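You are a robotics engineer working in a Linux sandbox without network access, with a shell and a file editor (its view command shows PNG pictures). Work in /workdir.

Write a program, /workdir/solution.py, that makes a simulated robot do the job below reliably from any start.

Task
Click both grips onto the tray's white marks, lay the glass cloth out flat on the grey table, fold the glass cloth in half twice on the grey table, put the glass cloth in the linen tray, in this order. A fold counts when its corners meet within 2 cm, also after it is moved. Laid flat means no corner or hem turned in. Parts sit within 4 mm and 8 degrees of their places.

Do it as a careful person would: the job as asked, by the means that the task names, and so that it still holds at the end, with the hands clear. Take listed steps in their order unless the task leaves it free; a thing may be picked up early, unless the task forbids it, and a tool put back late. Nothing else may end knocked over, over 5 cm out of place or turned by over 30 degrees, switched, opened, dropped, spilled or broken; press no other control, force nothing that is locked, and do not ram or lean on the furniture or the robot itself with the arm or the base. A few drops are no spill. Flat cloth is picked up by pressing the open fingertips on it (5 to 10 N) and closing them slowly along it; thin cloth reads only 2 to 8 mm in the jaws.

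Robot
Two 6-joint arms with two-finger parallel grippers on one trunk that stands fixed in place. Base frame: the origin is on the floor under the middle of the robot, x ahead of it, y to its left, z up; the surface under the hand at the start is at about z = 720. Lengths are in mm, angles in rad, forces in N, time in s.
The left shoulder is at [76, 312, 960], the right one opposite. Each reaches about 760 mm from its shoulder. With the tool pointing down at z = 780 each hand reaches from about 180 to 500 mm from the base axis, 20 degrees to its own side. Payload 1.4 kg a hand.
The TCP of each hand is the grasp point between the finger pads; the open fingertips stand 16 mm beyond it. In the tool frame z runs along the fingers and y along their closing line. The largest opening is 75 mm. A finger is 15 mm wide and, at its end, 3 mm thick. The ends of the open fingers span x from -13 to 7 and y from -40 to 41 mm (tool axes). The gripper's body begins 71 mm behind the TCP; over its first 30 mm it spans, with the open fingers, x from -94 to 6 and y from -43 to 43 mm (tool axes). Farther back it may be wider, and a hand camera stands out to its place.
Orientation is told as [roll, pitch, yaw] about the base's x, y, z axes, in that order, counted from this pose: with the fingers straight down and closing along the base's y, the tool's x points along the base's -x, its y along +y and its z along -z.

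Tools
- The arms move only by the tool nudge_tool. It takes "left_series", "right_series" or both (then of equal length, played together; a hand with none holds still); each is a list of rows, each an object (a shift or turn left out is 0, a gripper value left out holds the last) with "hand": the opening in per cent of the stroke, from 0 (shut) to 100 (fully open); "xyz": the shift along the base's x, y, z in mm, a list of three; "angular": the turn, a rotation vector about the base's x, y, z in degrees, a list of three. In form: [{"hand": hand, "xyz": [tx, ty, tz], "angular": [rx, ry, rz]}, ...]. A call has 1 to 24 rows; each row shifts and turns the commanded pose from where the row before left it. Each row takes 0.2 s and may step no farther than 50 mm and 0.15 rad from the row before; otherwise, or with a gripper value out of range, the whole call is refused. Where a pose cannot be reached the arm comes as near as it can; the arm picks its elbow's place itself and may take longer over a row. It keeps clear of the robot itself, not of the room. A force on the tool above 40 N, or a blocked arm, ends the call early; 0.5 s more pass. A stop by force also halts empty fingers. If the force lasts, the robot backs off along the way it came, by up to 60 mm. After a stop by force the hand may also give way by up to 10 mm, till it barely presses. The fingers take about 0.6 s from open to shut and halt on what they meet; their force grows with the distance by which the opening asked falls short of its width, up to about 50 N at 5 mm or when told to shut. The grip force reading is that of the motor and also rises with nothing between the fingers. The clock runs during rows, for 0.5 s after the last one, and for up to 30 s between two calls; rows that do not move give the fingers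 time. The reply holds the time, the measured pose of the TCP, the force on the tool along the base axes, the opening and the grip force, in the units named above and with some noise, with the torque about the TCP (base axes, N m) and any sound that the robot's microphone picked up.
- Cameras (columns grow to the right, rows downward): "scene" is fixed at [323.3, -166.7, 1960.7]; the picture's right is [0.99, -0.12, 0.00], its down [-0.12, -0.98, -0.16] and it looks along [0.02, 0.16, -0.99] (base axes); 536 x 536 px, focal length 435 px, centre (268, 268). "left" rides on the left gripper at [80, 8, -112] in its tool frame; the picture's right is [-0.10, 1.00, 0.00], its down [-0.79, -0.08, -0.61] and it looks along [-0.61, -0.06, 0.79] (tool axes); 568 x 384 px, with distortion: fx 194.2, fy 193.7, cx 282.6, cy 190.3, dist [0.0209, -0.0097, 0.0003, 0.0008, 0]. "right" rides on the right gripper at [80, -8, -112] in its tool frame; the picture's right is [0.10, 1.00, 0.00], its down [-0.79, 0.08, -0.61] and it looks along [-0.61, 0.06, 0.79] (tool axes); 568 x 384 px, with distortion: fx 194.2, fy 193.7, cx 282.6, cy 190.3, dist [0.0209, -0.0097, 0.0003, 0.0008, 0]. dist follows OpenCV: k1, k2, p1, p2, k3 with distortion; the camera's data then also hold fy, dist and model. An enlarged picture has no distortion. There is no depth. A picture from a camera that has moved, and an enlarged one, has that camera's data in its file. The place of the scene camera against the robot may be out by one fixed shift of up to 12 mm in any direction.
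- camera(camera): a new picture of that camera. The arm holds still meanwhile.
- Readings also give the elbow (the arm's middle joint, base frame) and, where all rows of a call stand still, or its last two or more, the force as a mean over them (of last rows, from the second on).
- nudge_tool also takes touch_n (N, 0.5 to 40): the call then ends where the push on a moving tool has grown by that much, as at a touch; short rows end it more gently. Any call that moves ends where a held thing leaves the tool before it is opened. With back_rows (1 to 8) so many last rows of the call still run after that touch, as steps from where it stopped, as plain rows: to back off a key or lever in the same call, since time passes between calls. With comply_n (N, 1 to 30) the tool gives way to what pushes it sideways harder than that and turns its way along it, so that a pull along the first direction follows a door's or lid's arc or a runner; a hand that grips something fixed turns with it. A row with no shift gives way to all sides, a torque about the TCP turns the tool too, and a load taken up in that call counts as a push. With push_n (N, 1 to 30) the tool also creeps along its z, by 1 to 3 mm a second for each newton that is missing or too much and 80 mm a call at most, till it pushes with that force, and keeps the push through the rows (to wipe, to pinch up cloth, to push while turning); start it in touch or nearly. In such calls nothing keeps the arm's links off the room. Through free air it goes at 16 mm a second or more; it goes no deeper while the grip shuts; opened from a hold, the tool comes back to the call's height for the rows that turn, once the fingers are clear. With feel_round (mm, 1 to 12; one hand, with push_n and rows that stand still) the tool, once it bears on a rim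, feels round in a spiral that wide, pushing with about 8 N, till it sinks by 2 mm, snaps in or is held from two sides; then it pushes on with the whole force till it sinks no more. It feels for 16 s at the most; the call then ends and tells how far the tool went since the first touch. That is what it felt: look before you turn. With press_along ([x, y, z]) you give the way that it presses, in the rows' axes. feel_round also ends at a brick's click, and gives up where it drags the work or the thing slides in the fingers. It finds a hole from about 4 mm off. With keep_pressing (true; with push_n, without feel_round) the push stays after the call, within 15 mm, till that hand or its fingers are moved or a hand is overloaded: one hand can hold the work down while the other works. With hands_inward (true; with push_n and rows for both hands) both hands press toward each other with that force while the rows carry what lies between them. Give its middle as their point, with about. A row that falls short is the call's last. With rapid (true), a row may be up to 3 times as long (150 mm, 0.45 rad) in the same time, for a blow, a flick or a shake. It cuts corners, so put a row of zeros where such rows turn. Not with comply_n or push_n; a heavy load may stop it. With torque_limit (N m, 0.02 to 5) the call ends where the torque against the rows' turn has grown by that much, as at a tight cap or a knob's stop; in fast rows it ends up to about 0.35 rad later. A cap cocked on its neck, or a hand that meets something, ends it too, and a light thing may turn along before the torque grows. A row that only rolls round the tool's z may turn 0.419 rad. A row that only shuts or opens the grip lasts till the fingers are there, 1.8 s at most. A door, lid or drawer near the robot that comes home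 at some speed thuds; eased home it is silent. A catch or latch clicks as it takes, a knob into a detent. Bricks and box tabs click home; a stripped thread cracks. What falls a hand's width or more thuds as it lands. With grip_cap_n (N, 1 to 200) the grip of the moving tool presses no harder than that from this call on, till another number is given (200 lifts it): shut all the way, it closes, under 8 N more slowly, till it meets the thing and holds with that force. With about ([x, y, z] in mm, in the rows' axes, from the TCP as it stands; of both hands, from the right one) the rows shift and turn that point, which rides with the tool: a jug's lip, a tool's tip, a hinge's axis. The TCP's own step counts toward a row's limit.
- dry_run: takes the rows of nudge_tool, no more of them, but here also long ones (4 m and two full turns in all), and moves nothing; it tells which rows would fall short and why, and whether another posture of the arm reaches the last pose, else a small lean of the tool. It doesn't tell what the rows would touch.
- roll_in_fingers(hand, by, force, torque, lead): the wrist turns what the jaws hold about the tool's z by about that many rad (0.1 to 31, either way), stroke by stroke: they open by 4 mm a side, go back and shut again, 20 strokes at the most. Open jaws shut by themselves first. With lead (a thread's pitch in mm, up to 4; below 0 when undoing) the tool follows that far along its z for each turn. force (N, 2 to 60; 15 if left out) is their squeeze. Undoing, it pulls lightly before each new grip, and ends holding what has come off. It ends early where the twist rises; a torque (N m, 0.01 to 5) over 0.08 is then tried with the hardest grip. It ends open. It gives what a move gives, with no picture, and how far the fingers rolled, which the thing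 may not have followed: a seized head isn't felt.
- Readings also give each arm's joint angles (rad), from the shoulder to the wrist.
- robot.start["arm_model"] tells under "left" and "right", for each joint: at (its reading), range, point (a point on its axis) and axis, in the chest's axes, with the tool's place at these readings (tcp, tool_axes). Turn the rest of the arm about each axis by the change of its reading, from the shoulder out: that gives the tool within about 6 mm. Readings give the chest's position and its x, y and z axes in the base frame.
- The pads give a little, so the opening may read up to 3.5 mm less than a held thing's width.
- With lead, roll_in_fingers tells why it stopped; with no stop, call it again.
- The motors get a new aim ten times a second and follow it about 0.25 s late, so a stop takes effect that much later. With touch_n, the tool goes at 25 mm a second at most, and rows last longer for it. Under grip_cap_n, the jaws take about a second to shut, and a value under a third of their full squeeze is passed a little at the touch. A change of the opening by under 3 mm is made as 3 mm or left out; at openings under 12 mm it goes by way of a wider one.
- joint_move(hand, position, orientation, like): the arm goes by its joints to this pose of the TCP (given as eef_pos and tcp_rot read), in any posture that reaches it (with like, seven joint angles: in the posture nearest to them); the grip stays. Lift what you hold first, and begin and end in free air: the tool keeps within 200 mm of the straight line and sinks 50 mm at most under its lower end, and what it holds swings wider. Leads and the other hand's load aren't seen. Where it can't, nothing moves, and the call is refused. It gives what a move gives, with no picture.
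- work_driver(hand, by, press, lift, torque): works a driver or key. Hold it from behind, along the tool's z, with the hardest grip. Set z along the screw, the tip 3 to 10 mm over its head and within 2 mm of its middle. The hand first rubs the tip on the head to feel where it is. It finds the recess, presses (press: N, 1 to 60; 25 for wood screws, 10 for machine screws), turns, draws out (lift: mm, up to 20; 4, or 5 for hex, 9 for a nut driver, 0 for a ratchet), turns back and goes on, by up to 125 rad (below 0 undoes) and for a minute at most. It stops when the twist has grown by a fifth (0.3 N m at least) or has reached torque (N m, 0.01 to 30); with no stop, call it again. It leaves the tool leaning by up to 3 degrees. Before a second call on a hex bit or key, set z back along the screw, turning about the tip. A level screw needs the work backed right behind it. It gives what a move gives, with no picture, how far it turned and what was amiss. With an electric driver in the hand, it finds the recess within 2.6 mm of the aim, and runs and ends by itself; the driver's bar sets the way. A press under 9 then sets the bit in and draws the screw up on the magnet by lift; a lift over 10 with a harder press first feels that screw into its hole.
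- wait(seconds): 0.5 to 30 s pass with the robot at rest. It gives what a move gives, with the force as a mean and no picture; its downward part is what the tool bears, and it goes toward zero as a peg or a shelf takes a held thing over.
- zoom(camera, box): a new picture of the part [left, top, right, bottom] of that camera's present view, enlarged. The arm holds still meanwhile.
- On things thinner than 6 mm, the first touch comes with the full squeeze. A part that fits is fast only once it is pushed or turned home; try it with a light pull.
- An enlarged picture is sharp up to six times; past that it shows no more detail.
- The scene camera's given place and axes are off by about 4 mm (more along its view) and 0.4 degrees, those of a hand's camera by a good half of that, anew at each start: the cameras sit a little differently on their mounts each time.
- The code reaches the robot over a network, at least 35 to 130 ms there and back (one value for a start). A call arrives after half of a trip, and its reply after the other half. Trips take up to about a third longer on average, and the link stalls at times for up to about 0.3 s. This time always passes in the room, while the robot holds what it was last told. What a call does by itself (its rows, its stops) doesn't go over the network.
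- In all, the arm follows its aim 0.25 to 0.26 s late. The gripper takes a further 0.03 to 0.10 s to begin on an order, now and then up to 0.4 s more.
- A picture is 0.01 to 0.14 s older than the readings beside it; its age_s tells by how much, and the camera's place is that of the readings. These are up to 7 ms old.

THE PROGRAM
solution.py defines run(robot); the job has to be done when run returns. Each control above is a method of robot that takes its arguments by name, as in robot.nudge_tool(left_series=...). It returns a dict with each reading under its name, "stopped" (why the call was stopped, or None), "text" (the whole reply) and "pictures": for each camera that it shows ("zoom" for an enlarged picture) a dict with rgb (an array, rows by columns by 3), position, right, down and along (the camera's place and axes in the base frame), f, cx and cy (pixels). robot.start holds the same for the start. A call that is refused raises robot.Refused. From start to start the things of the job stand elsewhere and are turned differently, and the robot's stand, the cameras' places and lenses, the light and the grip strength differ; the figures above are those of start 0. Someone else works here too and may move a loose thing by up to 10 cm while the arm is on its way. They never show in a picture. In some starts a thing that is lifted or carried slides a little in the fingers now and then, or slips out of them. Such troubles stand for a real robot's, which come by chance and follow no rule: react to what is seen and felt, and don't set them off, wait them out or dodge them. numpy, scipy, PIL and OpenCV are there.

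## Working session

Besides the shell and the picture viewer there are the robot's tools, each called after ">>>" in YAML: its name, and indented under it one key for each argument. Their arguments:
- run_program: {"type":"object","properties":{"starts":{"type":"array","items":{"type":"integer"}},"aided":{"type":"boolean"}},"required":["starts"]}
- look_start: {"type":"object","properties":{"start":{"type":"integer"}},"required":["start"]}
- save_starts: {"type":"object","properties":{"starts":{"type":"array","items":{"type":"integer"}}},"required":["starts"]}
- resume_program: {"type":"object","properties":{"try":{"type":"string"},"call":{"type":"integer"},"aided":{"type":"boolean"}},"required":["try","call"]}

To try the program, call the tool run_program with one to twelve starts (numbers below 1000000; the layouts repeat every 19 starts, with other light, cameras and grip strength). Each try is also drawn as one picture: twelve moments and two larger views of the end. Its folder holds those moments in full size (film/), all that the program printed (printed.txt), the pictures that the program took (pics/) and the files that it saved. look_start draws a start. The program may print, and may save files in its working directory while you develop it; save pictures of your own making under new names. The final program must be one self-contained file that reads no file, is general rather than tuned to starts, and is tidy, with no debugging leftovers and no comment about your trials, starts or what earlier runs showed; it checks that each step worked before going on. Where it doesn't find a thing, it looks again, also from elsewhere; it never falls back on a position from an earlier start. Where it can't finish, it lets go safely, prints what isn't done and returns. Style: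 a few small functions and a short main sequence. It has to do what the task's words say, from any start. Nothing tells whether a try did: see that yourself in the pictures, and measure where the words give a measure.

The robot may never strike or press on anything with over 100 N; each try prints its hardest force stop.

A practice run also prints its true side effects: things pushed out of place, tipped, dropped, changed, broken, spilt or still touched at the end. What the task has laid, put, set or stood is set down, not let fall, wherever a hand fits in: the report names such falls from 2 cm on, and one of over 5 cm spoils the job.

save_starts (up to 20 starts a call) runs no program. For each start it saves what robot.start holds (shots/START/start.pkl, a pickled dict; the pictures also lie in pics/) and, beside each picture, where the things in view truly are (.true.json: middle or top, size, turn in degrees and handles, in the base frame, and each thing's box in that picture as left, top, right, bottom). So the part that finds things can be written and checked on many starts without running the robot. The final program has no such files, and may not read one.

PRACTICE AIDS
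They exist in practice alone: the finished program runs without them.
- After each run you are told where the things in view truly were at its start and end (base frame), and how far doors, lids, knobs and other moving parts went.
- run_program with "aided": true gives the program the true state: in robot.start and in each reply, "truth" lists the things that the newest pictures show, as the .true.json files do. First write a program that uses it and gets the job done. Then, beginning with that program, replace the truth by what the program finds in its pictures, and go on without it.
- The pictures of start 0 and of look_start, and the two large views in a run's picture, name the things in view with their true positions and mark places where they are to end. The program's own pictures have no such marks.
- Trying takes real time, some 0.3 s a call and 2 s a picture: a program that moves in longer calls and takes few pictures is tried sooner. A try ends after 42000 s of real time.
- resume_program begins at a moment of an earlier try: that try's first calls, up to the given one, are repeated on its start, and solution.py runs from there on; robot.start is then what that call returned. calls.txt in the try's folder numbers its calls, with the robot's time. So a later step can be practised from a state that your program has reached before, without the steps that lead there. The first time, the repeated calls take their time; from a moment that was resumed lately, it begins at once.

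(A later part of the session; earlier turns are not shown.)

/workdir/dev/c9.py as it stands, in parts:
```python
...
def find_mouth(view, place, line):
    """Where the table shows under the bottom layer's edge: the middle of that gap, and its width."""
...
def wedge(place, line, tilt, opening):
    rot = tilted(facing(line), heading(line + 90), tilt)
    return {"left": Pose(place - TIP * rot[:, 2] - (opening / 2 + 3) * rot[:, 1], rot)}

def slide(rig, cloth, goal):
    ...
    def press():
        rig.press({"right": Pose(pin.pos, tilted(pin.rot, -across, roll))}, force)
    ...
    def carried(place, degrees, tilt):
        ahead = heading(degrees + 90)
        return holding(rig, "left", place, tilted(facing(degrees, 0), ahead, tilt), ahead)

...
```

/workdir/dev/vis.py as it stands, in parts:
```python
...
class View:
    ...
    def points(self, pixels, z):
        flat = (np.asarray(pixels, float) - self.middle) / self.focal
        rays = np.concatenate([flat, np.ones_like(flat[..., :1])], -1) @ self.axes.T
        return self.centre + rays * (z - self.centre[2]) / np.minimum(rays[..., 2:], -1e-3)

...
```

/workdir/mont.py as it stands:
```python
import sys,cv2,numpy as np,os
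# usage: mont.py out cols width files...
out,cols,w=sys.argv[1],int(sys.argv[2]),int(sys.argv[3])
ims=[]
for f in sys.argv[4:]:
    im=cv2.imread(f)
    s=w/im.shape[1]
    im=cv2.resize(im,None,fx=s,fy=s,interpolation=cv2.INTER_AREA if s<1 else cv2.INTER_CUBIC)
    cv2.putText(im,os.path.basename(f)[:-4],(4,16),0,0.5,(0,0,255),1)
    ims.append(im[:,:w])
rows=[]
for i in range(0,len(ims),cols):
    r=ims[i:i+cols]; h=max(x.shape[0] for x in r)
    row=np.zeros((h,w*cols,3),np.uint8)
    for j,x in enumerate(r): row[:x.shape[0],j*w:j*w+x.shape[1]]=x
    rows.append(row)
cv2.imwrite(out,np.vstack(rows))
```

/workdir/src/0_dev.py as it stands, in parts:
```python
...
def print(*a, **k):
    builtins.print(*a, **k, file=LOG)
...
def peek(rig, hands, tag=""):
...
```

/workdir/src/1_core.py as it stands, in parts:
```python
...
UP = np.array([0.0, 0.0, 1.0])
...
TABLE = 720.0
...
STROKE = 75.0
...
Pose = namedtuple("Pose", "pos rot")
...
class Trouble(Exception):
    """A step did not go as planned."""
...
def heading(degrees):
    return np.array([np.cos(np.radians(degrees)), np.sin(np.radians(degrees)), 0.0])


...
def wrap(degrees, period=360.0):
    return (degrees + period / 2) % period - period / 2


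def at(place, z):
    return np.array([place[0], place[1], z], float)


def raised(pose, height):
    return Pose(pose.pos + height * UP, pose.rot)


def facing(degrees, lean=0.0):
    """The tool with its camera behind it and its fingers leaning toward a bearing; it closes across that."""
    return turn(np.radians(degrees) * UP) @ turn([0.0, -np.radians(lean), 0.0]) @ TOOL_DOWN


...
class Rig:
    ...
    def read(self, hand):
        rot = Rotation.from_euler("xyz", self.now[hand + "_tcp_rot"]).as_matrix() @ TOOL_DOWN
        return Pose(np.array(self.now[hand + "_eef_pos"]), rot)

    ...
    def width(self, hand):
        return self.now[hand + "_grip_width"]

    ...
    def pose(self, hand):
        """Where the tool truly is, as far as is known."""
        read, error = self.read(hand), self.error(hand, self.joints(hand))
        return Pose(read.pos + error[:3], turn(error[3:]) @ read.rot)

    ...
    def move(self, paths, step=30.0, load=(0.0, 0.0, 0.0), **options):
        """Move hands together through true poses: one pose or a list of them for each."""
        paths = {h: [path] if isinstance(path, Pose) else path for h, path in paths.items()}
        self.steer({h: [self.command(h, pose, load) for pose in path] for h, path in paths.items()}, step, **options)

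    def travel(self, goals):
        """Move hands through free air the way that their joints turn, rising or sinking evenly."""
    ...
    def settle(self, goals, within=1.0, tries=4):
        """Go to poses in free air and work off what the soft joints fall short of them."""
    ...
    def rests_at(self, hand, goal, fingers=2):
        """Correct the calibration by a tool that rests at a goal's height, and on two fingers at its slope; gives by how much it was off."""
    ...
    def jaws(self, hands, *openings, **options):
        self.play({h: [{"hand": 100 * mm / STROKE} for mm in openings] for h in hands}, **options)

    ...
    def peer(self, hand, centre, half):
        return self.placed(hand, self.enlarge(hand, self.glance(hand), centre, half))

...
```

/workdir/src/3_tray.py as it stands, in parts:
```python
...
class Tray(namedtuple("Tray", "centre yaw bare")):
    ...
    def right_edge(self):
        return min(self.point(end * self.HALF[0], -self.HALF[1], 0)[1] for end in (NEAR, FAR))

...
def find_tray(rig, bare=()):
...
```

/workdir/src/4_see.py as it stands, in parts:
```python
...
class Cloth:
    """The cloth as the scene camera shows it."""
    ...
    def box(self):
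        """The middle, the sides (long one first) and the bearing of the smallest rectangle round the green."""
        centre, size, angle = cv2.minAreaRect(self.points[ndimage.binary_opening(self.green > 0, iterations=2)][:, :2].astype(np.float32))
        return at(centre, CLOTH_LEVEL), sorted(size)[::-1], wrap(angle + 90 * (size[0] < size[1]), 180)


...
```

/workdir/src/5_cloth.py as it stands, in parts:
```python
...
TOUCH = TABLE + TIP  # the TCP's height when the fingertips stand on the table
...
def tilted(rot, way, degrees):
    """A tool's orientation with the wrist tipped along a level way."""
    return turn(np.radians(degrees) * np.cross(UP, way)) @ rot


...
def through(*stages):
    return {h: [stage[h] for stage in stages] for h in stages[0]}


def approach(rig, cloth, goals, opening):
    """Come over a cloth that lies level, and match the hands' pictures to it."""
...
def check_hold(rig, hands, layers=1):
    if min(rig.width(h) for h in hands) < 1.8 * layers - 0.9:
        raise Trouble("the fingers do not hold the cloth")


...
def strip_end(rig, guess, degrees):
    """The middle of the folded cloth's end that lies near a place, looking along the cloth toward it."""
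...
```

```bash
cd /workdir && cat dev/c9.py; echo ------; cat dev/c4.py; echo -----; cat src/2_vision.py; cat x4.py s.sh b.sh
```

```text
BOX[:] = [170, 80, 410, 240]
def find_mouth(view, place, line):
    """Where the table shows under the bottom layer's edge: the middle of that gap, and its width."""
    points = grid(at(place, TABLE), (25, 40), line - 90, 0.5)
    light = ndimage.uniform_filter(view.sample(points, lightness), (1, 3))
    darkest = np.minimum.accumulate(light)
    cloth = (view.sample(points, greenness) > 0) | (light > 1.2 * darkest + 6)
    cloth[-1] = True
    depths, columns = ndimage.median_filter(cloth.argmax(0) / 2, 5), np.arange(points.shape[1])
    flat = depths <= np.median(depths)
    for _ in range(4):
        edge = np.polyval(np.polyfit(columns[flat], depths[flat], 1), columns)
        flat = np.abs(depths - edge) < 1.5 * np.median(np.abs(depths - edge)) + 0.3
    gap = biggest(depths - edge > 3.5)
    middle = int(columns[gap].mean()) if gap.any() else len(columns) // 2
    im = view.sample(points); im[(2 * depths).astype(int), columns] = (255, 0, 0); im[np.clip(2 * edge, 0, 100).astype(int), columns] = np.where(gap[:, None], (255, 255, 0), (0, 0, 255)); save("peek", cv2.resize(im[::-1], None, fx=2, fy=2, interpolation=cv2.INTER_NEAREST))  # DEV
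    print("      mouth", round(edge[middle] - 25, 1), middle / 2 - 40, "wide", gap.sum() / 2, "high", round((depths - edge).max(), 1))  # DEV
    return points[0, middle] + edge[middle] * heading(line - 90), gap.sum() / 2


def wedge(place, line, tilt, opening):
    rot = tilted(facing(line), heading(line + 90), tilt)
    return {"left": Pose(place - TIP * rot[:, 2] - (opening / 2 + 3) * rot[:, 1], rot)}

def slide(rig, cloth, goal):
    centre, size, line = cloth.box()
    line = wrap(line - 90, 180)
    start = holding(rig, "right", at(centre, TOUCH + 4), facing(line + 45, 10))
    approach(rig, cloth, {"right": start}, 20)
    rig.settle({"right": raised(start, 8)}, within=2, tries=2)
    rig.move({"right": raised(start, 1)}, step=8)
    rig.press({"right": start}, 6)
    rig.move({"right": holding(rig, "right", at(goal, TOUCH + 4), facing(45, 10))}, step=15, load=6 * UP)
    rig.move({"right": [raised(rig.pose("right"), height) for height in (0, 45)]}, step=12)
    park(rig, ["right"])

def stow2(rig, back=27, opening=40, tilt=52, force=15, lean=38):
    tray = find_tray(rig)
    slide(rig, Cloth(rig), (410, tray.right_edge() - 335))
    cloth = Cloth(rig)
    centre, size, line = cloth.box()
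    line = wrap(line - 90, 180)
    way, across = heading(line + 90), heading(line)
    end = strip_end(rig, centre + size[0] / 2 * way, line + 90)

    def scoop(place, inside, z, opening=opening):
        return wedge(at(place - inside * way, TABLE + z), line, tilt, opening)

    approach(rig, cloth, scoop(end + 50 * across, -25, 0), opening)
    rig.settle(scoop(end + 50 * across, -25, 8), within=2, tries=2)
    rig.press(scoop(end + 50 * across, -25, 0), 4)
    print("   rests", rig.rests_at("left", scoop(end, -25, 0)["left"], 1), rig.now["left_contact_force"])
    pin = Pose(at(end - back * way, TOUCH + 4), facing(line + 90, lean))
    approach(rig, cloth, {"right": pin}, STROKE)
    rig.settle({"right": raised(pin, 10)}, within=2)
    rig.move({"right": raised(pin, 1)}, step=8)
    roll = 0.0
    def press():
        rig.press({"right": Pose(pin.pos, tilted(pin.rot, -across, roll))}, force)
    press()
    print("   rests", rig.rests_at("right", pin, 1), rig.now["right_contact_force"])
    for narrow in 2 * (69, 63, 57, 51, 45, 51, 57, 63, 69, 75):
        for _ in range(3):
            with suppress(Trouble):
                press()
                before, closing = rig.pose("right").pos, rig.width("right") - narrow
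                rig.jaws(["right"], narrow)
                break
        drift = (rig.pose("right").pos - before) @ across
        print("   w", rig.width("right"), "drift", round(drift, 1), "roll", round(roll, 1), rig.now["right_contact_force"], rig.now["right_ft_torque"][1], (rig.pose("right").pos - pin.pos).round())
        roll += 0.5 * drift * np.sign(closing)
        mouth, wide = find_mouth(rig.peer("left", end, 45), end, line)
        if wide > 17:
            break
    else:
        raise Trouble("no arch")
    rig.move(scoop(end + 50 * across, -25, 8), step=10)
    rig.settle(scoop(mouth, -8, 4))
    rig.press(scoop(mouth, -8, 0), 3)
    peek(rig, ["left"], f"before {(rig.pose('left').pos - scoop(mouth, -8, 0)['left'].pos).round(1)}")
    rig.move(scoop(mouth, 10, 0), step=8, load=2 * UP + 2 * way)
    peek(rig, ["left"], f"in {(rig.pose('left').pos - scoop(mouth, 10, 0)['left'].pos).round(1)}")
    rig.settle(scoop(mouth, 11, 10), within=2, tries=2)
    peek(rig, ["left"], f"lifted {(rig.pose('left').pos - scoop(mouth, 11, 10)['left'].pos).round(1)}")
    rig.settle(scoop(mouth, 24, 5), within=2, tries=2)
    peek(rig, ["left"], f"deep {(rig.pose('left').pos - scoop(mouth, 24, 5)['left'].pos).round(1)}")
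    with suppress(Trouble):
        rig.jaws(["right"], *np.linspace(narrow, 70, 3)[1:])
    rig.move({"right": [raised(rig.pose("right"), 0), Pose(rig.pose("right").pos - 30 * way + 40 * UP, pin.rot)]}, step=12)
    rig.travel({"right": Pose(np.array([340.0, -335.0, 1020.0]), facing(0, 28))})
    peek(rig, ["left"], "alone")
    openings = np.linspace(opening, 10, 4)[1:]
    with suppress(Trouble):
        rig.move(through(*(scoop(mouth, 24, 7, o) for o in openings)), openings=openings)
    rig.jaws(["left"], 0)
    peek(rig, ["left"], f"shut {rig.width('left')}")
    check_hold(rig, ["left"], 2.4)
    carry(rig, tray, line)

def carry(rig, tray, line):
    start, way = rig.pose("left").pos, heading(line + 90)

    def carried(place, degrees, tilt):
        ahead = heading(degrees + 90)
        return holding(rig, "left", place, tilted(facing(degrees, 0), ahead, tilt), ahead)

    def over(along, height, tilt):
        return carried(tray.point(along, -10, FLOOR + TIP + height), tray.yaw + 90, tilt)

    rig.move({"left": [carried(start - 35 * way + 100 * UP, line, 35), carried(at(start - 100 * way, TOUCH + 285), line, 25),
                       carried(at((start + tray.point(60, 0, 0)) / 2, TOUCH + 300), 45, 25), over(60, 295, 25), over(125, 275, 25)]}, step=20)
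    peek(rig, ["left"], "hang")
    rig.move({"left": [over(120, 220, 20), over(75, 185, 15), over(-60, 70, 15)]}, step=15)
    peek(rig, ["left"], "70")
    rig.move({"left": [over(-90, 40, 15), over(-100, 18, 20)]}, step=12)
    rig.move({"left": [over(-100 - o / 2, 18, 20) for o in (16, 30)]}, openings=(16, 30))
    peek(rig, ["left"], "open")
    rig.move({"left": [over(-130, 40, 15), over(-130, 90, 5)]}, step=15)
    park(rig)
------
BOX[:] = [130, 40, 440, 260]
def wedge(place, degrees, tilt, opening):
    rot = tilted(facing(degrees, 0), heading(degrees + 90), tilt)
    return {"left": Pose(place - TIP * rot[:, 2] - (opening / 2 + 3) * rot[:, 1], rot)}

def arch(rig, back=85, narrow=45, opening=50, depth=18, tilt=45):
    tray, cloth = find_tray(rig), Cloth(rig)
    centre, size, line = cloth.box()
    line = wrap(line - 90, 180)
    way = heading(line + 90)
    end = strip_end(rig, centre + size[0] / 2 * way, line + 90) - 10 * heading(line)
    goals = {"right": Pose(at(end - back * way, TOUCH + 4), facing(line + 90, 35))}
    approach(rig, cloth, goals, STROKE)
    goals = bear_down(rig, goals, 10)
    shift = max(0, end[1] + 140 - tray.right_edge())
    print("   shift", shift)
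    goals = {"right": Pose(goals["right"].pos - shift * way, goals["right"].rot)}
    rig.move(goals, step=15, load=9 * UP)
    end = rig.pose("right").pos + back * way
    peek(rig, ["right"], "slid")
    rig.jaws(["right"], *np.linspace(STROKE, narrow, 6)[1:])
    peek(rig, ["right"], "arched")
    def scoop(inside, opening, z):
        return wedge(at(end - inside * way, TABLE + z), line, tilt, opening)
    rig.jaws(["left"], opening)
    rig.travel(scoop(-60, opening, 90))
    rig.settle(scoop(-35, opening, 6))
    peek(rig, ["left"], "before")
    rig.settle(scoop(depth, opening, 2), within=2)
    peek(rig, ["left"], "under")
    openings = np.linspace(opening, 12, 4)[1:]
    with suppress(Trouble):
        rig.move(through(*(scoop(depth, o, z) for o, z in zip(openings, (7, 10, 12)))), openings=openings)
    rig.jaws(["left"], 0)
    peek(rig, ["left"], f"shut {rig.width('left')}")
    rig.jaws(["right"], *np.linspace(narrow, STROKE, 4)[1:])
    rig.move({"right": [raised(rig.pose("right"), 0), Pose(rig.pose("right").pos - 20 * way + 45 * UP, goals["right"].rot)]}, step=12)
    rig.travel({"right": Pose(np.array([340.0, -335.0, 1020.0]), facing(0, 28))})
    peek(rig, ["left"], f"free {rig.width('left')}")
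    check_hold(rig, ["left"], 2.4)
    start = rig.pose("left").pos

    def carried(place, degrees, tilt):
        ahead = heading(degrees + 90)
        return holding(rig, "left", place, tilted(facing(degrees, 0), ahead, tilt), ahead)

    def over(along, height, tilt):
        return carried(tray.point(along, -10, FLOOR + TIP + height), tray.yaw + 90, tilt)

    rig.move({"left": [carried(start - 35 * way + 100 * UP, line, 35), carried(at(start - 100 * way, TOUCH + 285), line, 25),
                       carried(at((start + tray.point(60, 0, 0)) / 2, TOUCH + 300), 45, 25), over(60, 295, 25), over(125, 275, 25)]}, step=20)
    peek(rig, ["left"], "hang")
    rig.move({"left": [over(120, 220, 20), over(75, 185, 15), over(-60, 70, 15)]}, step=15)
    peek(rig, ["left"], "70")
    rig.move({"left": [over(-90, 40, 15), over(-100, 18, 20)]}, step=12)
    peek(rig, ["left"], "low")
    rig.move({"left": [over(-100 - o / 2, 18, 20) for o in (16, 30)]}, openings=(16, 30))
    peek(rig, ["left"], "open")
    rig.move({"left": [over(-130, 40, 15), over(-130, 90, 5)]}, step=15)
    park(rig)
-----

# ---------------------------------------------------------------- pictures

class View:
    """A picture, freed of distortion and colour cast, with its camera."""

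    def __init__(self, picture):
        self.centre = np.array(picture["position"], float)
        self.axes = np.array([picture["right"], picture["down"], picture["along"]], float).T
        self.focal = np.array([picture["f"], picture.get("fy", picture["f"])])
        self.middle = np.array([picture["cx"], picture["cy"]]) - 0.5
        rgb = picture["rgb"]
        if "dist" in picture:
            lens = np.array([[self.focal[0], 0, self.middle[0]], [0, self.focal[1], self.middle[1]], [0, 0, 1]])
            rgb = cv2.undistort(rgb, lens, np.array(picture["dist"], float))
        image = cv2.GaussianBlur(rgb.astype(np.float32), (0, 0), 0.7)
        some = image.reshape(-1, 3)[::5]
        grey = some[(np.ptp(some, axis=1) < 0.22 * some.max(1)) & (some.max(1) > 70)]
        cast = np.median(grey / grey.mean(1, keepdims=True), axis=0) if len(grey) > 200 else np.ones(3)
        self.image = (image / cast).astype(np.float32)
        self.scored = {None: self.image}

    def moved(self, pivot, change):
        """The same picture with its camera shifted, and turned about a pivot."""
        view, spin = copy.copy(self), turn(change[3:])
        view.centre, view.axes = pivot + change[:3] + spin @ (self.centre - pivot), spin @ self.axes
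        return view

    def pixels(self, points):
        local = (np.asarray(points, float) - self.centre) @ self.axes
        return local[..., :2] / np.maximum(local[..., 2:], 1.0) * self.focal + self.middle

    def sample(self, points, score=None):
        """The picture's colours, or a score of them, at a two-dimensional array of points."""
        where = self.pixels(points).astype(np.float32)
        if score not in self.scored:
            self.scored[score] = score(self.image)
        return cv2.remap(self.scored[score], where[..., 0], where[..., 1], cv2.INTER_LINEAR)


def grid(centre, half, degrees=0.0, step=1.0):
    """Level points round a centre, out to half[0] along a bearing and half[1] across it."""
    along, across = (np.arange(-reach, reach + step / 2, step) for reach in np.broadcast_to(half, 2))
    return centre + along[:, None, None] * heading(degrees) + across[None, :, None] * heading(degrees + 90)


def greenness(image):
    return (image[..., 1] - image[..., 0]) / (image[..., 1] + image[..., 0] + 20) - 0.09


def lightness(image):
    return image.mean(-1)


def saturation(image):
    return (image[..., 1] - image[..., 2]) / (image[..., 1] + image[..., 2] + 20)


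def yellow_hue(image):
    red, green, blue = np.moveaxis(image, -1, 0)
    return np.minimum(saturation(image) - 0.07, (0.4 * (green - blue) - np.abs(red - 1.08 * green)) / (green + 20))


def tray_colour(image):
    colours = image[yellow_hue(image) > 0]
    if len(colours) < 500:
        raise Trouble("the tray is not in sight")
    return np.median(colours[colours[:, 1] > 0.75 * np.percentile(colours[:, 1], 95)], axis=0)


def yellowness(image):
    _, green, blue = tray_colour(image)
    return np.minimum(2 * yellow_hue(image), 0.4 * ((image[..., 1] - image[..., 2]) / (green - blue) - 0.4))


def darkness(image):
    return np.minimum(0.58 - image[..., 1] / tray_colour(image)[1], 0.32 - saturation(image))


def biggest(mask):
    labels, count = ndimage.label(mask)
    return labels == 1 + np.argmax(np.bincount(labels.ravel())[1:]) if count else mask


def borders(score):
    """Where a score changes sign: places as (column, row), and unit normals that point uphill."""
    inside = score > 0
    rows, cols = np.nonzero(inside & ~ndimage.binary_erosion(inside, border_value=1))
    slopes = np.gradient(cv2.GaussianBlur(np.tanh(12 * score), (0, 0), 1.5))
    normals = np.c_[slopes[1][rows, cols], slopes[0][rows, cols]]
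    normals /= norm(normals, axis=1, keepdims=True) + 1e-9
    return np.c_[cols, rows] - 0.45 * normals, normals


def clear_of_fingers(view, pose, width, places):
    """Which places of a hand's picture are neither at its margin nor at the gripper."""
    tip = view.pixels(pose.pos + TIP * pose.rot[:, 2])
    across, below = (places - tip).T
    inside = (places > 5).all(1) & (places < np.array(view.image.shape[1::-1]) - 6).all(1)
    return inside & ((below < -8) | (np.abs(across) > 0.72 * width + 20 + 1.05 * below))


def drawn(view, points, tangents):
    """An anticlockwise outline as a view shows it: places and inward normals."""
    places = view.pixels(points)
    along = view.pixels(points + tangents) - places
    return places, np.c_[along[:, 1], -along[:, 0]] / (norm(along, axis=1, keepdims=True) + 1e-9)


def align(places, normals, draw, prior, blur=1.0):
    """Fit draw(change) -> (places, normals) to seen borders: the change, its covariance, the number that fit."""
    root = np.linalg.cholesky(prior)
    guess = np.zeros(len(root))
    for gate in (40, 28, 20, 14, 10, 7, 5, 4, 3, 2.5, 2, 2):
        model, front = draw(root @ guess)
        weight = 2.0 * gate + 4
        far, near = cKDTree(np.c_[model, weight * front]).query(np.c_[places, weight * normals])
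        miss = ((places - model[near]) * front[near]).sum(1)
        trust = (far < 1.5 * gate + 4) / (1 + (2.5 * miss / gate) ** 2) ** 2 / (blur * (1.0 + gate)) ** 2
        slopes = np.array([((draw(root @ guess + 0.01 * way)[0] - model)[near] * front[near]).sum(1) * 100 for way in root.T])
        certainty = (slopes * trust) @ slopes.T + np.eye(len(root))
        guess += np.linalg.solve(certainty, (slopes * trust) @ miss - guess)
    return root @ guess, root @ np.linalg.solve(certainty, root.T), int(((np.abs(miss) < 1.5) & (far < 7)).sum())

#!/usr/bin/env python3
# x4.py devfile TESTS RUN:n [RUN:n ...] : builds with these states (picked by time), prints the calls to resume at
import sys, re, subprocess
dev, tests, *specs = sys.argv[1:]
states = {}
for spec in specs:
    run, n = spec.split(":")
    lines = [l for l in open(f"runs/{run}/log.txt") if l.startswith("STATE")]
    line = lines[int(n) - 1 if int(n) > 0 else int(n)]
    t = float(line.split()[1]); state = eval(line[line.index("["):line.rindex("]") + 1])
    best = None
    for l in open(f"runs/{run}/calls.txt"):
        p = l.split()
        try:
            if float(p[1]) <= t + 0.001 and p[3] == "nudge_tool": best = p
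        except (ValueError, IndexError): pass
    states[t] = state
    print(run, "resume at", best[:4])
open("dev/_v.py", "w").write(open(f"dev/{dev}.py").read() + f"\nSTATES = {states}\nTESTS = {tests}\n" + '''
def run(robot):
    rig = Rig(robot)
    restore(rig, STATES[min(STATES, key=lambda t: abs(t - rig.now["t"]))])
    try:
        TESTS(rig)
    except (Trouble, IndexError, TypeError, StopIteration) as t:
        import traceback; print(traceback.format_exc()[-600:])
        builtins.print("FAILED", repr(t))
        let_go(rig, HANDS)
    print("   box", Cloth(rig).box()); dump(rig)
''')
print(subprocess.run(["./b.sh", "dev/_v.py"], capture_output=True, text=True).stdout.split("\n")[0])
#!/bin/bash
# s.sh [cols] [width]: short log and montage of the latest run
R=$(ls runs | sort | tail -1 | cut -c1-3); ./l.sh $R "felt\|  end \|note\|box\|shut"; python3 mont.py m.png ${1:-5} ${2:-320} $(ls runs/${R}_*/d*peek.png 2>/dev/null) $(ls runs/${R}_*/d*cloth.png | tail -1)
#!/bin/bash
./mk.sh src/1_core.py src/0_dev.py src/2_vision.py src/3_tray.py src/4_see.py src/5_cloth.py "$@"
```

```bash
cd /workdir && cat runs/143_*/log.txt | cut -c1-220 | head -70; cat l.sh; ls runs | tail -5
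```

```text
   tray [440.7 233.1] -8.57 [([447.0, 253.0, 740.0], -9.0)]
   TRUE cloth [[343, 20, 722], [351, 19, 721], [363, 18, 732], [358, 21, 729]] 0.26 739.0 01,12,23,30,02,13: [ 8.1 16.3  6.6 16.6 22.4 10.8] {}
   locate#2 right chg [  4.7 -10.3  -3.6] [-1.6 -0.4  0.1] err [-14.8  -7.9   1.1] [1.3 2.2 0.3] sd [1.3 1.4 1.6] [0.5 0.5 0.3] fit 397 / 863 chi 8.5
   locate#3 right chg [ 3.9 -2.7 -3.1] [-0.2 -0.4 -0. ] err [-10.6 -18.5  -2.4] [-0.3  1.8  0.4] sd [0.7 0.9 0.6] [0.5 0.6 0.2] fit 484 / 819 chi 7.7
   TRUE cloth [[326, -102, 722], [334, -103, 721], [347, -104, 732], [342, -102, 730]] 0.27 739.0 01,12,23,30,02,13: [ 8.1 17.1  5.7 17.9 23.3 12.1] {}
      end [-12   0  -1  -2  -4 -13  -9 -10 -12 -12]
   locate#5 left chg [-2.4  6.6 -3.8] [ 0.7  0.8 -0.2] err [ -2.  -22.    0.3] [-0.3 -0.  -0.3] sd [1.1 0.7 1.5] [0.3 0.4 0.2] fit 536 / 624 chi 3.8
   locate#6 left chg [ 1.5  0.9 -0.7] [ 0.  -0.1  0.1] err [ -4.7 -15.2  -3.2] [ 0.4  0.8 -0.5] sd [0.6 0.8 1.2] [0.3 0.4 0.2] fit 470 / 614 chi 1.0
   rests [ 5.3 -0. ] [0.2, 1.2, 5.4]
   locate#7 right chg [-1.1  2.5  0.9] [0.6 0.2 0.3] err [ -5.8 -18.8  -6. ] [-0.6  1.7  0.3] sd [0.8 1.5 1.3] [0.4 0.3 0.4] fit 197 / 354 chi 1.5
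   locate#8 right chg [ 0.9  0.5 -2.1] [ 0.1 -0.6  0.2] err [ -7.8 -16.6  -5. ] [0.1 1.9 0.6] sd [0.4 1.4 0.6] [0.4 0.3 0.3] fit 388 / 595 chi 3.7
   rests [ 7.2 -0. ] [-0.2, -0.3, 17.0]
   w 69.1 drift 2.5 roll 0.0 [-1.7, -1.0, 19.3] -0.53 [ 4.  1. -1.]
      mouth 5.3 0.0 wide 0.0 high 0.9
   w 61.3 drift 2.5 roll 1.3 [-1.5, -1.5, 18.2] -0.13 [ 6.  1. -1.]
      mouth 5.6 0.0 wide 0.0 high 1.1
   w 55.8 drift -0.5 roll 2.5 [1.7, -1.7, 20.5] 0.12 [ 6.  2. -2.]
      mouth 3.2 15.5 wide 15.5 high 17.6
   note: 388.4 ['stopped in row 1 (right hand): the held thing left the tool; the commanded pose is now the measured one']
   w 50.5 drift 0.0 roll 2.2 [-0.7, -1.9, 23.7] -0.16 [ 9.  5. -2.]
      mouth 2.4 18.5 wide 6.0 high 4.1
   w 43.0 drift 2.2 roll 2.2 [-0.7, -1.8, 22.4] 0.02 [11.  5. -2.]
      mouth 0.6 19.5 wide 14.5 high 5.9
   w 50.8 drift -1.0 roll 3.3 [0.2, -1.2, 22.7] 0.22 [11.  5. -3.]
      mouth 1.9 0.0 wide 0.0 high 3.1
   w 56.3 drift 0.9 roll 3.8 [0.6, -2.2, 23.4] 0.52 [11.  6. -3.]
      mouth 1.2 0.0 wide 0.0 high 2.6
   w 62.8 drift 1.0 roll 3.4 [1.8, -2.1, 21.1] 0.55 [13.  6. -3.]
      mouth -0.1 17.0 wide 8.0 high 3.7
   w 68.3 drift 1.2 roll 2.9 [0.9, -1.3, 21.2] 0.57 [15.  6. -3.]
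      mouth 0.3 0.0 wide 0.0 high 3.2
   w 74.5 drift 1.2 roll 2.3 [1.1, -2.1, 20.5] 0.65 [17.  6. -3.]
      mouth 0.1 0.0 wide 0.0 high 2.8
   w 67.0 drift -0.9 roll 1.7 [-0.6, -1.5, 20.4] 0.2 [17.  7. -3.]
      mouth -1.7 17.5 wide 22.5 high 13.9
   peek before [-1.1  1.7 -0.5] [[432, -103, 748]] c0 [332 -90 722] 0-3 [-15   1  -9] 1-2 [-20   0 -11] 0-1 [-7  1  1] 3-2 [-12   0  -1]
   peek in [1.3 6.9 0.5] [[434, -116, 749]] c0 [331 -90 722] 0-3 [-15   1  -9] 1-2 [-20   0 -12] 0-1 [-7  1  1] 3-2 [-12   0  -2]
   peek lifted [-2.5  0.7 -1.1] [[430, -123, 757]] c0 [331 -90 728] 0-3 [-15   0  -4] 1-2 [-19   1 -13] 0-1 [-7  0  7] 3-2 [-11   1  -2]
   peek deep [ 2.7  2.5 -1.4] [[435, -134, 752]] c0 [340 -90 732] 0-3 [-14   1  -1] 1-2 [-20   3 -14] 0-1 [-6  0 11] 3-2 [-12   2  -2]
   peek alone [[433, -149, 753]] c0 [341 -97 729] 0-3 [-14   3  -2] 1-2 [-17   5 -12] 0-1 [-7  1  8] 3-2 [-10   3  -2]
   peek shut 4.0 [[433, -146, 747]] c0 [345 -99 725] 0-3 [-13   3  -3] 1-2 [-13   6  -8] 0-1 [-5  1  2] 3-2 [-5  4 -3]
      holding left [ 428.5 -245.6 1021.5] 21 20
   note: 438.5 ['left hand out of reach, approached as far as the arm can: row 6 (row 6: the arm is stretched; short by 5.0 mm and 0.017 rad)']
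^^^^^^^^^^^^^^^^^^^^^^^^^^^^^^^^^^^^^^^^^^^^^^^^^^^^^^^^^^^^^^^^^^^^^^^^^^^^
  File "solution.py", line 222, in move
    self.steer({h: [self.command(h, pose, load) for pose in path] for h, path in paths.items()}, step, **options)
    ~~~~~~~~~~^^^^^^^^^^^^^^^^^^^^^^^^^^^^^^^^^^^^^^^^^^^^^^^^^^^^^^^^^^^^^^^^^^^^^^^^^^^^^^^^^^^^^^^^^^^^^^^^^^^
  File "solution.py", line 217, in steer
    self.play(rows, **options)
    ~~~~~~~~~^^^^^^^^^^^^^^^^^
  File "solution.py", line 205, in play
    raise Trouble(self.now["stopped"] or "a place is out of reach")
<run_path>.Trouble: a place is out of reach

   TRUE cloth [[380, -92, 722], [395, -95, 721], [387, -96, 728], [388, -93, 725]] 0.26 748.0 01,12,23,30,02,13: [15.3 10.7  4.4  8.6 10.   8.3] {}
   box (array([ 424.2, -241.8,  722. ]), [243.32814025878906, 153.91268920898438], 76.6512680053711)
STATE 447.0 {'state': [-0.00645, -0.0127, 0.01856, 0.0107, -0.00544, -0.01643, 0.00432, 0.00145, 0.0101, -0.01959, -0.02038, -0.00723, 0.14704, -19.83116, 0.51456, -0.64643, 0.66101, -0.37852, -1.28796, 0.96982, -0.76381
#!/bin/bash
# l.sh [NNN] [excl]: short log of the latest (or given) run(s)
N=${1:-$(ls runs | sort | tail -1 | cut -c1-3)}
for r in runs/${N}_start*; do echo == $r; grep -v "locate\|STATE\|   tray\|holding\|corners\|lengths\|^   close\|^$\|${2:-XXX}" $r/log.txt | sed 's/01,12,23,30,02,13://; s/TRUE cloth/T/; s/ {}//; s/np.float64//g; s/  */ /g' | cut -c1-${W:-200}; done
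139_start41
140_start41
141_start1
142_start1
143_start43
```

```bash
cd /workdir && for s in 41 43 44; do grep -A14 "STEP stow" runs/110_start$s/log.txt | grep -v "locate\|felt" | cut -c1-200; grep "TRUE cloth" runs/110_start$s/log.txt | tail -2 | cut -c1-220; done
```

```text
STEP stow
      end [  0   0  -1  -2  -3  -6  -7  -8  -9 -10]
   peek pressed [[409, 74, 739]] c0 [338  91 723] 0-3 [-7  4 -1] 1-2 [-9  4 -5] 0-1 [-4  2  2] 3-2 [-6  2 -2]
   note: 444.8 ['stopped in row 3 (left hand): the held thing left the tool; the commanded pose is now the measured one']
   note: 448.7 ['stopped in row 1 (left hand): the held thing left the tool; the commanded pose is now the measured one']
   peek gathered [[409, 66, 738]] c0 [344  98 721] 0-3 [-8  2 -6] 1-2 [ -7   4 -20] 0-1 [-3  2  0] 3-2 [ -2   4 -14]
      shut [array([ 3.7, -4.1,  3.6])]
   peek pinched [5.1] [[406, 75, 750]] c0 [349  96 736] 0-3 [ -2   3 -14] 1-2 [  0  12 -34] 0-1 [-2  0  2] 3-2 [  0   9 -18]
   peek hang [[572, 295, 990]] c0 [541 232 961] 0-3 [  0  -1 -13] 1-2 [ -3   1 -42] 0-1 [-1 -2  2] 3-2 [ -4   0 -27]
   TRUE cloth [[338, 91, 723], [342, 89, 721], [351, 84, 726], [345, 87, 724]] 0.26 740.0 01,12,23,30,02,13: [ 4.9 11.4  7.   8.1 15.1  4.7] {}
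   TRUE cloth [[335, 236, 726], [347, 232, 726], [337, 246, 732], [335, 241, 728]] 0.25 761.0 01,12,23,30,02,13: [12.6 18.2  6.7  5.4 11.8 15.1] {}
STEP stow
      end [-18  -1  -2  -4  -5 -15 -11 -12 -14 -15]
   peek pressed [[414, -26, 739]] c0 [343  20 722] 0-3 [-15  -1  -8] 1-2 [-13   0 -12] 0-1 [-8  1  1] 3-2 [-6  2 -3]
   peek gathered [[414, -31, 739]] c0 [351  33 721] 0-3 [-16   8 -30] 1-2 [-12   6 -31] 0-1 [-4  3  0] 3-2 [ 0  1 -1]
      shut [array([ 2.3, -2.3,  5.2])]
   peek pinched [6.4] [[414, -25, 756]] c0 [356  33 740] 0-3 [-12   3  -9] 1-2 [ -9  10 -37] 0-1 [0 3 1] 3-2 [  3  10 -27]
      holding left [ 411.6 -126.2 1003.5] 0 5
   peek hang [[559, 194, 998]] c0 [517 171 965] 0-3 [  0  -7 -18] 1-2 [ -4  -3 -45] 0-1 [-3  3  0] 3-2 [ -7   7 -27]
   peek low [[382, 222, 778]] c0 [342 190 769] 0-3 [ -5 -14 -19] 1-2 [-41   3 -44] 0-1 [ 1 -5  6] 3-2 [-35  12 -19]
   TRUE cloth [[343, 20, 722], [351, 19, 721], [363, 18, 732], [358, 21, 729]] 0.26 739.0 01,12,23,30,02,13: [ 8.1 16.3  6.6 16.6 22.4 10.8] {}
   TRUE cloth [[329, 187, 726], [348, 187, 726], [323, 207, 731], [323, 202, 726]] 0.24 763.0 01,12,23,30,02,13: [19.  32.4  7.1 16.2 21.5 29.2] {}
STEP stow
      end [  0  -1  -2  -3  -4  -6  -8  -8  -9 -10]
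   peek pressed [[406, 133, 739]] c0 [337 156 722] 0-3 [-7  4 -2] 1-2 [-6 -1 -5] 0-1 [-9  2  1] 3-2 [-8 -3 -2]
   peek gathered [[405, 127, 738]] c0 [346 167 724] 0-3 [-5  5 -8] 1-2 [ -4  -1 -14] 0-1 [-8  4  3] 3-2 [-7 -2 -3]
      shut [array([ 3.5, -5.1,  4.4])]
   peek pinched [5.9] [[405, 130, 757]] c0 [351 153 758] 0-3 [-2  0 -3] 1-2 [-15  11 -49] 0-1 [-8  1 12] 3-2 [-21  12 -34]
   peek hang [[524, 357, 995]] c0 [502 302 981] 0-3 [ 2 -4 -5] 1-2 [  6 -14 -53] 0-1 [ -3 -11   8] 3-2 [  1 -21 -40]
   peek low [[345, 353, 778]] c0 [323 300 777] 0-3 [ -4  -4 -10] 1-2 [-30 -15 -49] 0-1 [ 1 -9  6] 3-2 [-25 -20 -33]
   tray [399.7 374.6] 1.43 [([403.0, 370.0, 740.0], 1.0)]
   TRUE cloth [[337, 156, 722], [346, 154, 721], [352, 155, 726], [344, 152, 724]] 0.26 740.0 01,12,23,30,02,13: [ 9.3  7.9  8.8  8.3 15.6  4.1] {}
   TRUE cloth [[285, 297, 726], [291, 304, 726], [277, 317, 734], [282, 304, 728]] 0.25 756.0 01,12,23,30,02,13: [ 9.2 20.7 15.2  7.9 23.   9.2] {}
```

```bash
cd /workdir && python3 - <<'E'
s=open('dev/c9.py').read()
head=s[:s.index('def stow2')]
carry=s[s.index('def carry'):].replace("carried(start - 35 * way + 100 * UP, line, 35), carried(at(start - 100 * way, TOUCH + 285), line, 25)","carried(start - 25 * way + 100 * UP, line, 35), carried(at(start - 50 * way, TOUCH + 270), line, 25)")
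body='''
def stow3(rig, back=50, opening=50, tilt=45, force=18, lean=35, narrow=55, run=40, depth=13, cycles=3, grip=True):
    tray = find_tray(rig)
    slide(rig, Cloth(rig), (420, tray.right_edge() - 150 - 25 - run - 125))
    cloth = Cloth(rig)
    centre, size, line = cloth.box()
    line = wrap(line - 90, 180)
    way, across = heading(line + 90), heading(line)
    end = strip_end(rig, centre + size[0] / 2 * way, line + 90)

    def scoop(place, inside, z, opening=opening):
        return wedge(at(place - inside * way, TABLE + z), line, tilt, opening)

    watch = end + 50 * across + (run + 25) * way
    approach(rig, cloth, scoop(watch, 0, 0), opening)
    rig.settle(scoop(watch, 0, 8), within=2, tries=2)
    rig.press(scoop(watch, 0, 0), 4)
    print("   rests", rig.rests_at("left", scoop(watch, 0, 0)["left"], 1), rig.now["left_contact_force"])
    pin = Pose(at(end - back * way, TOUCH + 4), facing(line + 90, lean))
    approach(rig, cloth, {"right": pin}, STROKE)
    rig.settle({"right": raised(pin, 10)}, within=2)
    rig.move({"right": raised(pin, 1)}, step=8)
    rig.press({"right": pin}, force)
    print("   rests", rig.rests_at("right", pin, 1), rig.now["right_contact_force"])
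    roll = 0.0
    def stroke(a, b, wa, wb, n=6):
        with suppress(Trouble):
            rig.move({"right": [Pose(pin.pos + f * way, tilted(pin.rot, -across, roll)) for f in np.linspace(a, b, n + 1)[1:]]}, openings=np.linspace(wa, wb, n + 1)[1:], load=force * UP)
    for _ in range(cycles):
        stroke(0, 12, STROKE, STROKE, 2)
        before = rig.pose("right").pos
        stroke(12, run + 8, STROKE, narrow)
        moved = rig.pose("right").pos - before
        print("   w", rig.width("right"), "moved", moved, "roll", round(roll, 1), rig.now["right_contact_force"], rig.now["right_ft_torque"], (rig.pose("right").pos - pin.pos).round())
        place = end + ((rig.pose("right").pos - pin.pos) @ way) * way
        mouth, wide = find_mouth(rig.peer("left", place, 45), place, line)
        peek(rig, ["left"], "arch")
        if grip and wide > 20:
            break
        stroke(run + 8, -8, narrow, STROKE)
        roll += 0.15 * (moved @ across)
    else:
        raise Trouble("no arch")
    rig.move(scoop(watch, 0, 8), step=10)
    rig.settle(scoop(mouth, -8, 4))
    rig.press(scoop(mouth, -8, 0), 3)
    peek(rig, ["left"], f"before {(rig.pose('left').pos - scoop(mouth, -8, 0)['left'].pos).round(1)}")
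    rig.move(scoop(mouth, depth + 5, 0), step=8, load=2 * UP + 2 * way)
    peek(rig, ["left"], f"in {(rig.pose('left').pos - scoop(mouth, depth, 0)['left'].pos).round(1)}")
    openings = np.linspace(opening, 10, 4)[1:]
    with suppress(Trouble):
        rig.move(through(*(scoop(mouth, depth + 3, z, o) for o, z in zip(openings, (4, 7, 9)))), openings=openings)
    rig.jaws(["left"], 0)
    peek(rig, ["left"], f"shut {rig.width('left')}")
    with suppress(Trouble):
        rig.jaws(["right"], *np.linspace(narrow, STROKE, 4)[1:])
    rig.move({"right": [raised(rig.pose("right"), 0), Pose(rig.pose("right").pos - 30 * way + 40 * UP, pin.rot)]}, step=12)
    rig.travel({"right": Pose(np.array([340.0, -335.0, 1020.0]), facing(0, 28))})
    peek(rig, ["left"], f"alone {rig.width('left')}")
    check_hold(rig, ["left"], 2.4)
    carry(rig, tray, line)

'''
open('dev/d1.py','w').write(head+body+carry)
E
./x4.py d1 "lambda rig: stow3(rig, grip=False)" 110_start41:7 110_start43:6 110_start44:8
```

```text
110_start41 resume at ['432', '425.2', 's', 'nudge_tool']
110_start43 resume at ['350', '339.9', 's', 'nudge_tool']
110_start44 resume at ['511', '503.3', 's', 'nudge_tool']
built
```

>>> resume_program:
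  try: "110_start43"
  call: 350
  aided: true

```text
start 43: the program ran to its end; ended at 408 s after 67 calls; force stops 0; side effects: none; picture: runs/144_start43/film.png
truly, at the start (base frame, mm): linen tray middle [447.0, 250.0, 740.0], turned -99.0 degrees; tray grip middle [401.0, 278.0, 736.0], turned -99.0 degrees; tray grip middle [493.0, 222.0, 736.0], turned -99.0 degrees; glass cloth middle [489.0, -268.0, 738.0], its own corners [[434.0, -154.0, 721.0], [576.0, -178.0, 721.0], [482.0, -300.0, 743.0], [325.0, -360.0, 722.0]], 30% lying open; grey table top [597.0, -61.0, 720.0], turned -90.0 degrees; linen tray top [447.0, 250.0, 725.0], turned -9.0 degrees
truly, at the end (base frame, mm): linen tray middle [447.0, 253.0, 740.0], turned -99.0 degrees; tray grip middle [285.0, 277.0, 759.0], turned -99.0 degrees; tray grip middle [608.0, 228.0, 759.0], turned -99.0 degrees; glass cloth middle [429.0, -202.0, 723.0], its own corners [[344.0, -81.0, 722.0], [350.0, -83.0, 721.0], [362.0, -85.0, 733.0], [358.0, -82.0, 730.0]], 27% lying open; grey table top [597.0, -61.0, 720.0], turned -90.0 degrees; linen tray top [447.0, 253.0, 725.0], turned -9.0 degrees
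FAILED Trouble('no arch')
```

```bash
cd /workdir && ./s.sh 4 380; grep note runs/144_*/log.txt | cut -c1-150
```

```text
== runs/144_start43
 T [[343, 20, 722], [351, 19, 721], [363, 18, 732], [358, 21, 729]] 0.26 739.0 [ 8.1 16.3 6.6 16.6 22.4 10.8]
 T [[338, -104, 722], [346, -105, 721], [358, -106, 732], [353, -104, 730]] 0.27 739.0 [ 8.1 16.3 5.7 17. 22.4 11.4]
 rests [ 4.5 -0. ] [-1.8, 1.5, 5.3]
 rests [ 9.9 -0. ] [-3.1, 0.5, 18.9]
 w 54.4 moved [12.9 20.4 -1.8] roll 0.0 [-2.4, -6.8, 28.7] [-0.03, -0.13, -0.01] [18. 24. -3.]
 mouth 13.2 0.0 wide 0.0 high 0.6
 peek arch [[480, -61, 751]] c0 [355 -89 722] 0-3 [-16 -1 -9] 1-2 [-17 0 -12] 0-1 [-8 0 1] 3-2 [-9 1 -2]
 w 52.6 moved [10.6 17.4 9.1] roll 1.7 [-0.2, -0.8, 0.8] [0.06, -0.05, -0.01] [21. 32. 6.]
 mouth 16.9 19.0 wide 6.5 high 3.7
 peek arch [[481, -62, 755]] c0 [360 -74 722] 0-3 [-14 2 -9] 1-2 [-14 2 -13] 0-1 [-5 2 1] 3-2 [-5 2 -3]
 w 54.2 moved [-3.2 11.5 -3.7] roll 3.2 [-0.2, -9.0, 33.5] [0.1, 0.34, 0.13] [11. 33. -8.]
 mouth 14.9 19.5 wide 16.5 high 10.1
 peek arch [[481, -62, 755]] c0 [360 -72 722] 0-3 [-15 1 -9] 1-2 [-13 2 -13] 0-1 [-6 2 1] 3-2 [-4 3 -3]
Traceback (most recent call last):
 File "solution.py", line 1412, in run
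 TESTS(rig)
 ~~~~~^^^^^
 File "solution.py", line 1406, in <lambda>
 TESTS = lambda rig: stow3(rig, grip=False)
 ~~~~~^^^^^^^^^^^^^^^^^
 File "solution.py", line 1364, in stow3
 raise Trouble("no arch")
<run_path>.Trouble: no arch
 T [[344, -81, 722], [350, -83, 721], [362, -85, 733], [358, -82, 730]] 0.27 737.0 [ 6.4 17.1 5.8 16.2 21.5 12.1]
   note: 387.7 ['stopped in row 6 (right hand): the held thing left the tool; the commanded pose is now the measured one']
```

View /workdir/m.png

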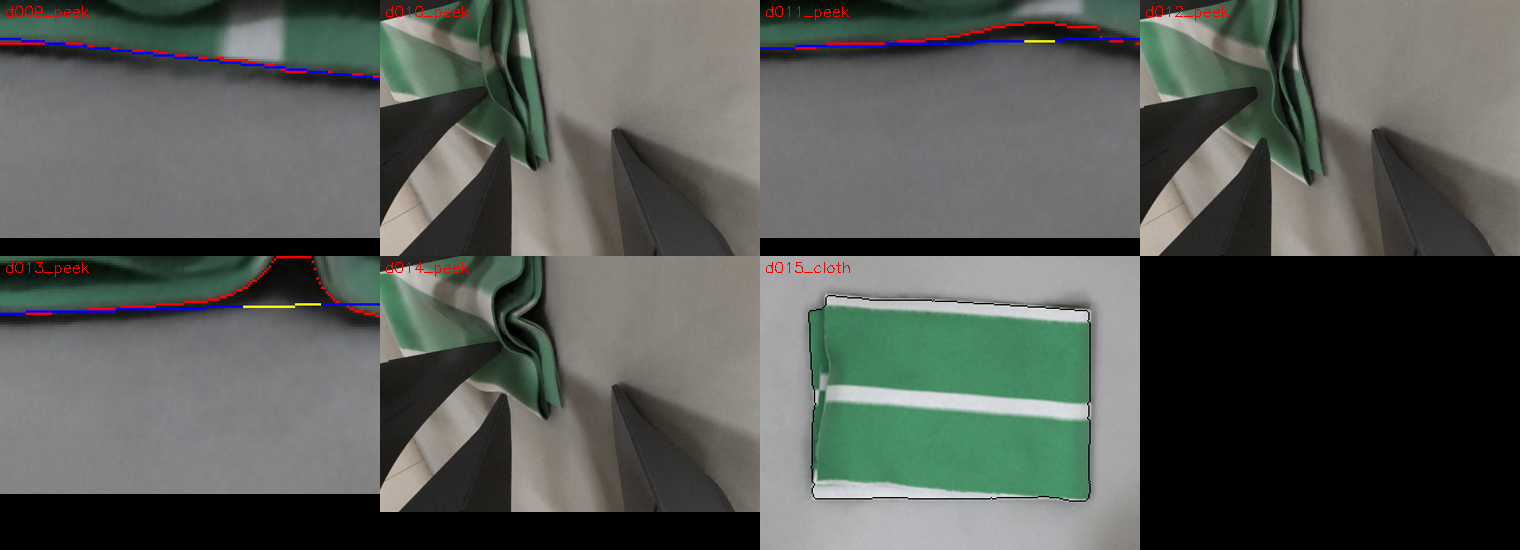

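```bash
cd /workdir && python3 - <<'E'
s=open('dev/d1.py').read()
head=s[:s.index('def stow3')].replace("return points[0, middle] + edge[middle] * heading(line - 90), gap.sum() / 2","return points[0, middle] + edge[middle] * heading(line - 90), gap.sum() / 2, (depths - edge).max()")
carry=s[s.index('def carry'):]
body='''
def raise_arch(rig, pin, end, line, force):
    across, roll = heading(line), 1.5
    for _ in range(5):
        with suppress(Trouble):
            rig.jaws(["right"], STROKE)
            rig.settle({"right": raised(pin, 10)}, within=2)
            rig.move({"right": raised(pin, 1)}, step=8)
            rig.press({"right": Pose(pin.pos, tilted(pin.rot, -across, roll))}, force)
            print("   rests", rig.rests_at("right", pin, 1), rig.now["right_contact_force"])
            opening, change = STROKE, -6
            for _ in range(9):
                rig.press({"right": Pose(pin.pos, tilted(pin.rot, -across, roll))}, force)
                before, opening = rig.pose("right").pos, min(opening + change, STROKE)
                rig.jaws(["right"], opening)
                drift = (rig.pose("right").pos - before) @ across
                print("   w", rig.width("right"), "drift", round(drift, 1), "roll", round(roll, 1), rig.now["right_contact_force"], rig.now["right_ft_torque"][1], (rig.pose("right").pos - pin.pos).round())
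                roll -= 0.5 * drift * np.sign(change)
                mouth, wide, high = find_mouth(rig.peer("left", end, 45), end, line)
                if wide > 19 and high > 10:
                    return mouth
                change = 4 if high > 13 else -6 if high < 5 else -4
                if opening + change < 48:
                    break
        rig.move({"right": [raised(rig.pose("right"), 0), raised(pin, 15)]}, step=12)
    raise Trouble("no arch")

def stow4(rig, back=30, opening=44, tilt=45, force=15, lean=38, depth=14):
    tray = find_tray(rig)
    slide(rig, Cloth(rig), (420, tray.right_edge() - 150 - 25 - 125))
    cloth = Cloth(rig)
    centre, size, line = cloth.box()
    line = wrap(line - 90, 180)
    way, across = heading(line + 90), heading(line)
    end = strip_end(rig, centre + size[0] / 2 * way, line + 90)

    def scoop(place, inside, z, opening=opening):
        return wedge(at(place - inside * way, TABLE + z), line, tilt, opening)

    watch = end + 50 * across + 25 * way
    approach(rig, cloth, scoop(watch, 0, 0), opening)
    rig.settle(scoop(watch, 0, 8), within=2, tries=2)
    rig.press(scoop(watch, 0, 0), 4)
    print("   rests", rig.rests_at("left", scoop(watch, 0, 0)["left"], 1), rig.now["left_contact_force"])
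    pin = Pose(at(end - back * way - 8 * across, TOUCH + 4), facing(line + 90, lean))
    approach(rig, cloth, {"right": pin}, STROKE)
    mouth = raise_arch(rig, pin, end, line, force)
    rig.move(scoop(watch, 0, 8), step=10)
    rig.settle(scoop(mouth, -8, 4))
    rig.press(scoop(mouth, -8, 0), 3)
    peek(rig, ["left"], f"before {(rig.pose('left').pos - scoop(mouth, -8, 0)['left'].pos).round(1)}")
    rig.move(scoop(mouth, depth + 4, 0), step=8, load=2 * UP + 2 * way)
    peek(rig, ["left"], f"in {(rig.pose('left').pos - scoop(mouth, depth, 0)['left'].pos).round(1)}")
    openings = np.linspace(opening, 10, 4)[1:]
    with suppress(Trouble):
        rig.move(through(*(scoop(mouth, depth + 2, z, o) for o, z in zip(openings, (4, 7, 9)))), openings=openings)
    rig.jaws(["left"], 0)
    peek(rig, ["left"], f"shut {rig.width('left')}")
    with suppress(Trouble):
        rig.jaws(["right"], *np.linspace(rig.width("right"), STROKE, 3)[1:])
    rig.move({"right": [raised(rig.pose("right"), 0), Pose(rig.pose("right").pos - 30 * way + 40 * UP, pin.rot)]}, step=12)
    rig.travel({"right": Pose(np.array([340.0, -335.0, 1020.0]), facing(0, 28))})
    peek(rig, ["left"], f"alone {rig.width('left')}")
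    check_hold(rig, ["left"], 2.4)
    carry(rig, tray, line)

'''
open('dev/d2.py','w').write(head+body+carry)
E
./x4.py d2 "lambda rig: stow4(rig)" 110_start41:7 110_start43:6 110_start44:8
```

```text
110_start41 resume at ['432', '425.2', 's', 'nudge_tool']
110_start43 resume at ['350', '339.9', 's', 'nudge_tool']
110_start44 resume at ['511', '503.3', 's', 'nudge_tool']
built
```

>>> resume_program:
  try: "110_start41"
  call: 432
  aided: true

```text
start 41: the program ran to its end; ended at 548 s after 132 calls; force stops 0; side effects: none; picture: runs/145_start41/film.png
truly, at the start (base frame, mm): linen tray middle [454.0, 299.0, 740.0], turned -93.0 degrees; tray grip middle [405.0, 321.0, 736.0], turned -93.0 degrees; tray grip middle [503.0, 276.0, 736.0], turned -93.0 degrees; glass cloth middle [489.0, -218.0, 738.0], its own corners [[434.0, -104.0, 721.0], [576.0, -128.0, 721.0], [482.0, -250.0, 743.0], [325.0, -310.0, 722.0]], 30% lying open; grey table top [597.0, -11.0, 720.0], turned -90.0 degrees; linen tray top [454.0, 299.0, 725.0], turned -3.0 degrees
truly, at the end (base frame, mm): linen tray middle [448.0, 301.0, 740.0], turned -92.0 degrees; tray grip middle [285.0, 307.0, 759.0], turned -92.0 degrees; tray grip middle [611.0, 295.0, 759.0], turned -93.0 degrees; glass cloth middle [469.0, 309.0, 735.0], its own corners [[344.0, 297.0, 726.0], [359.0, 326.0, 726.0], [349.0, 239.0, 728.0], [347.0, 237.0, 726.0]], 24% lying open; grey table top [597.0, -11.0, 720.0], turned -90.0 degrees; linen tray top [448.0, 301.0, 725.0], turned -2.0 degrees
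```

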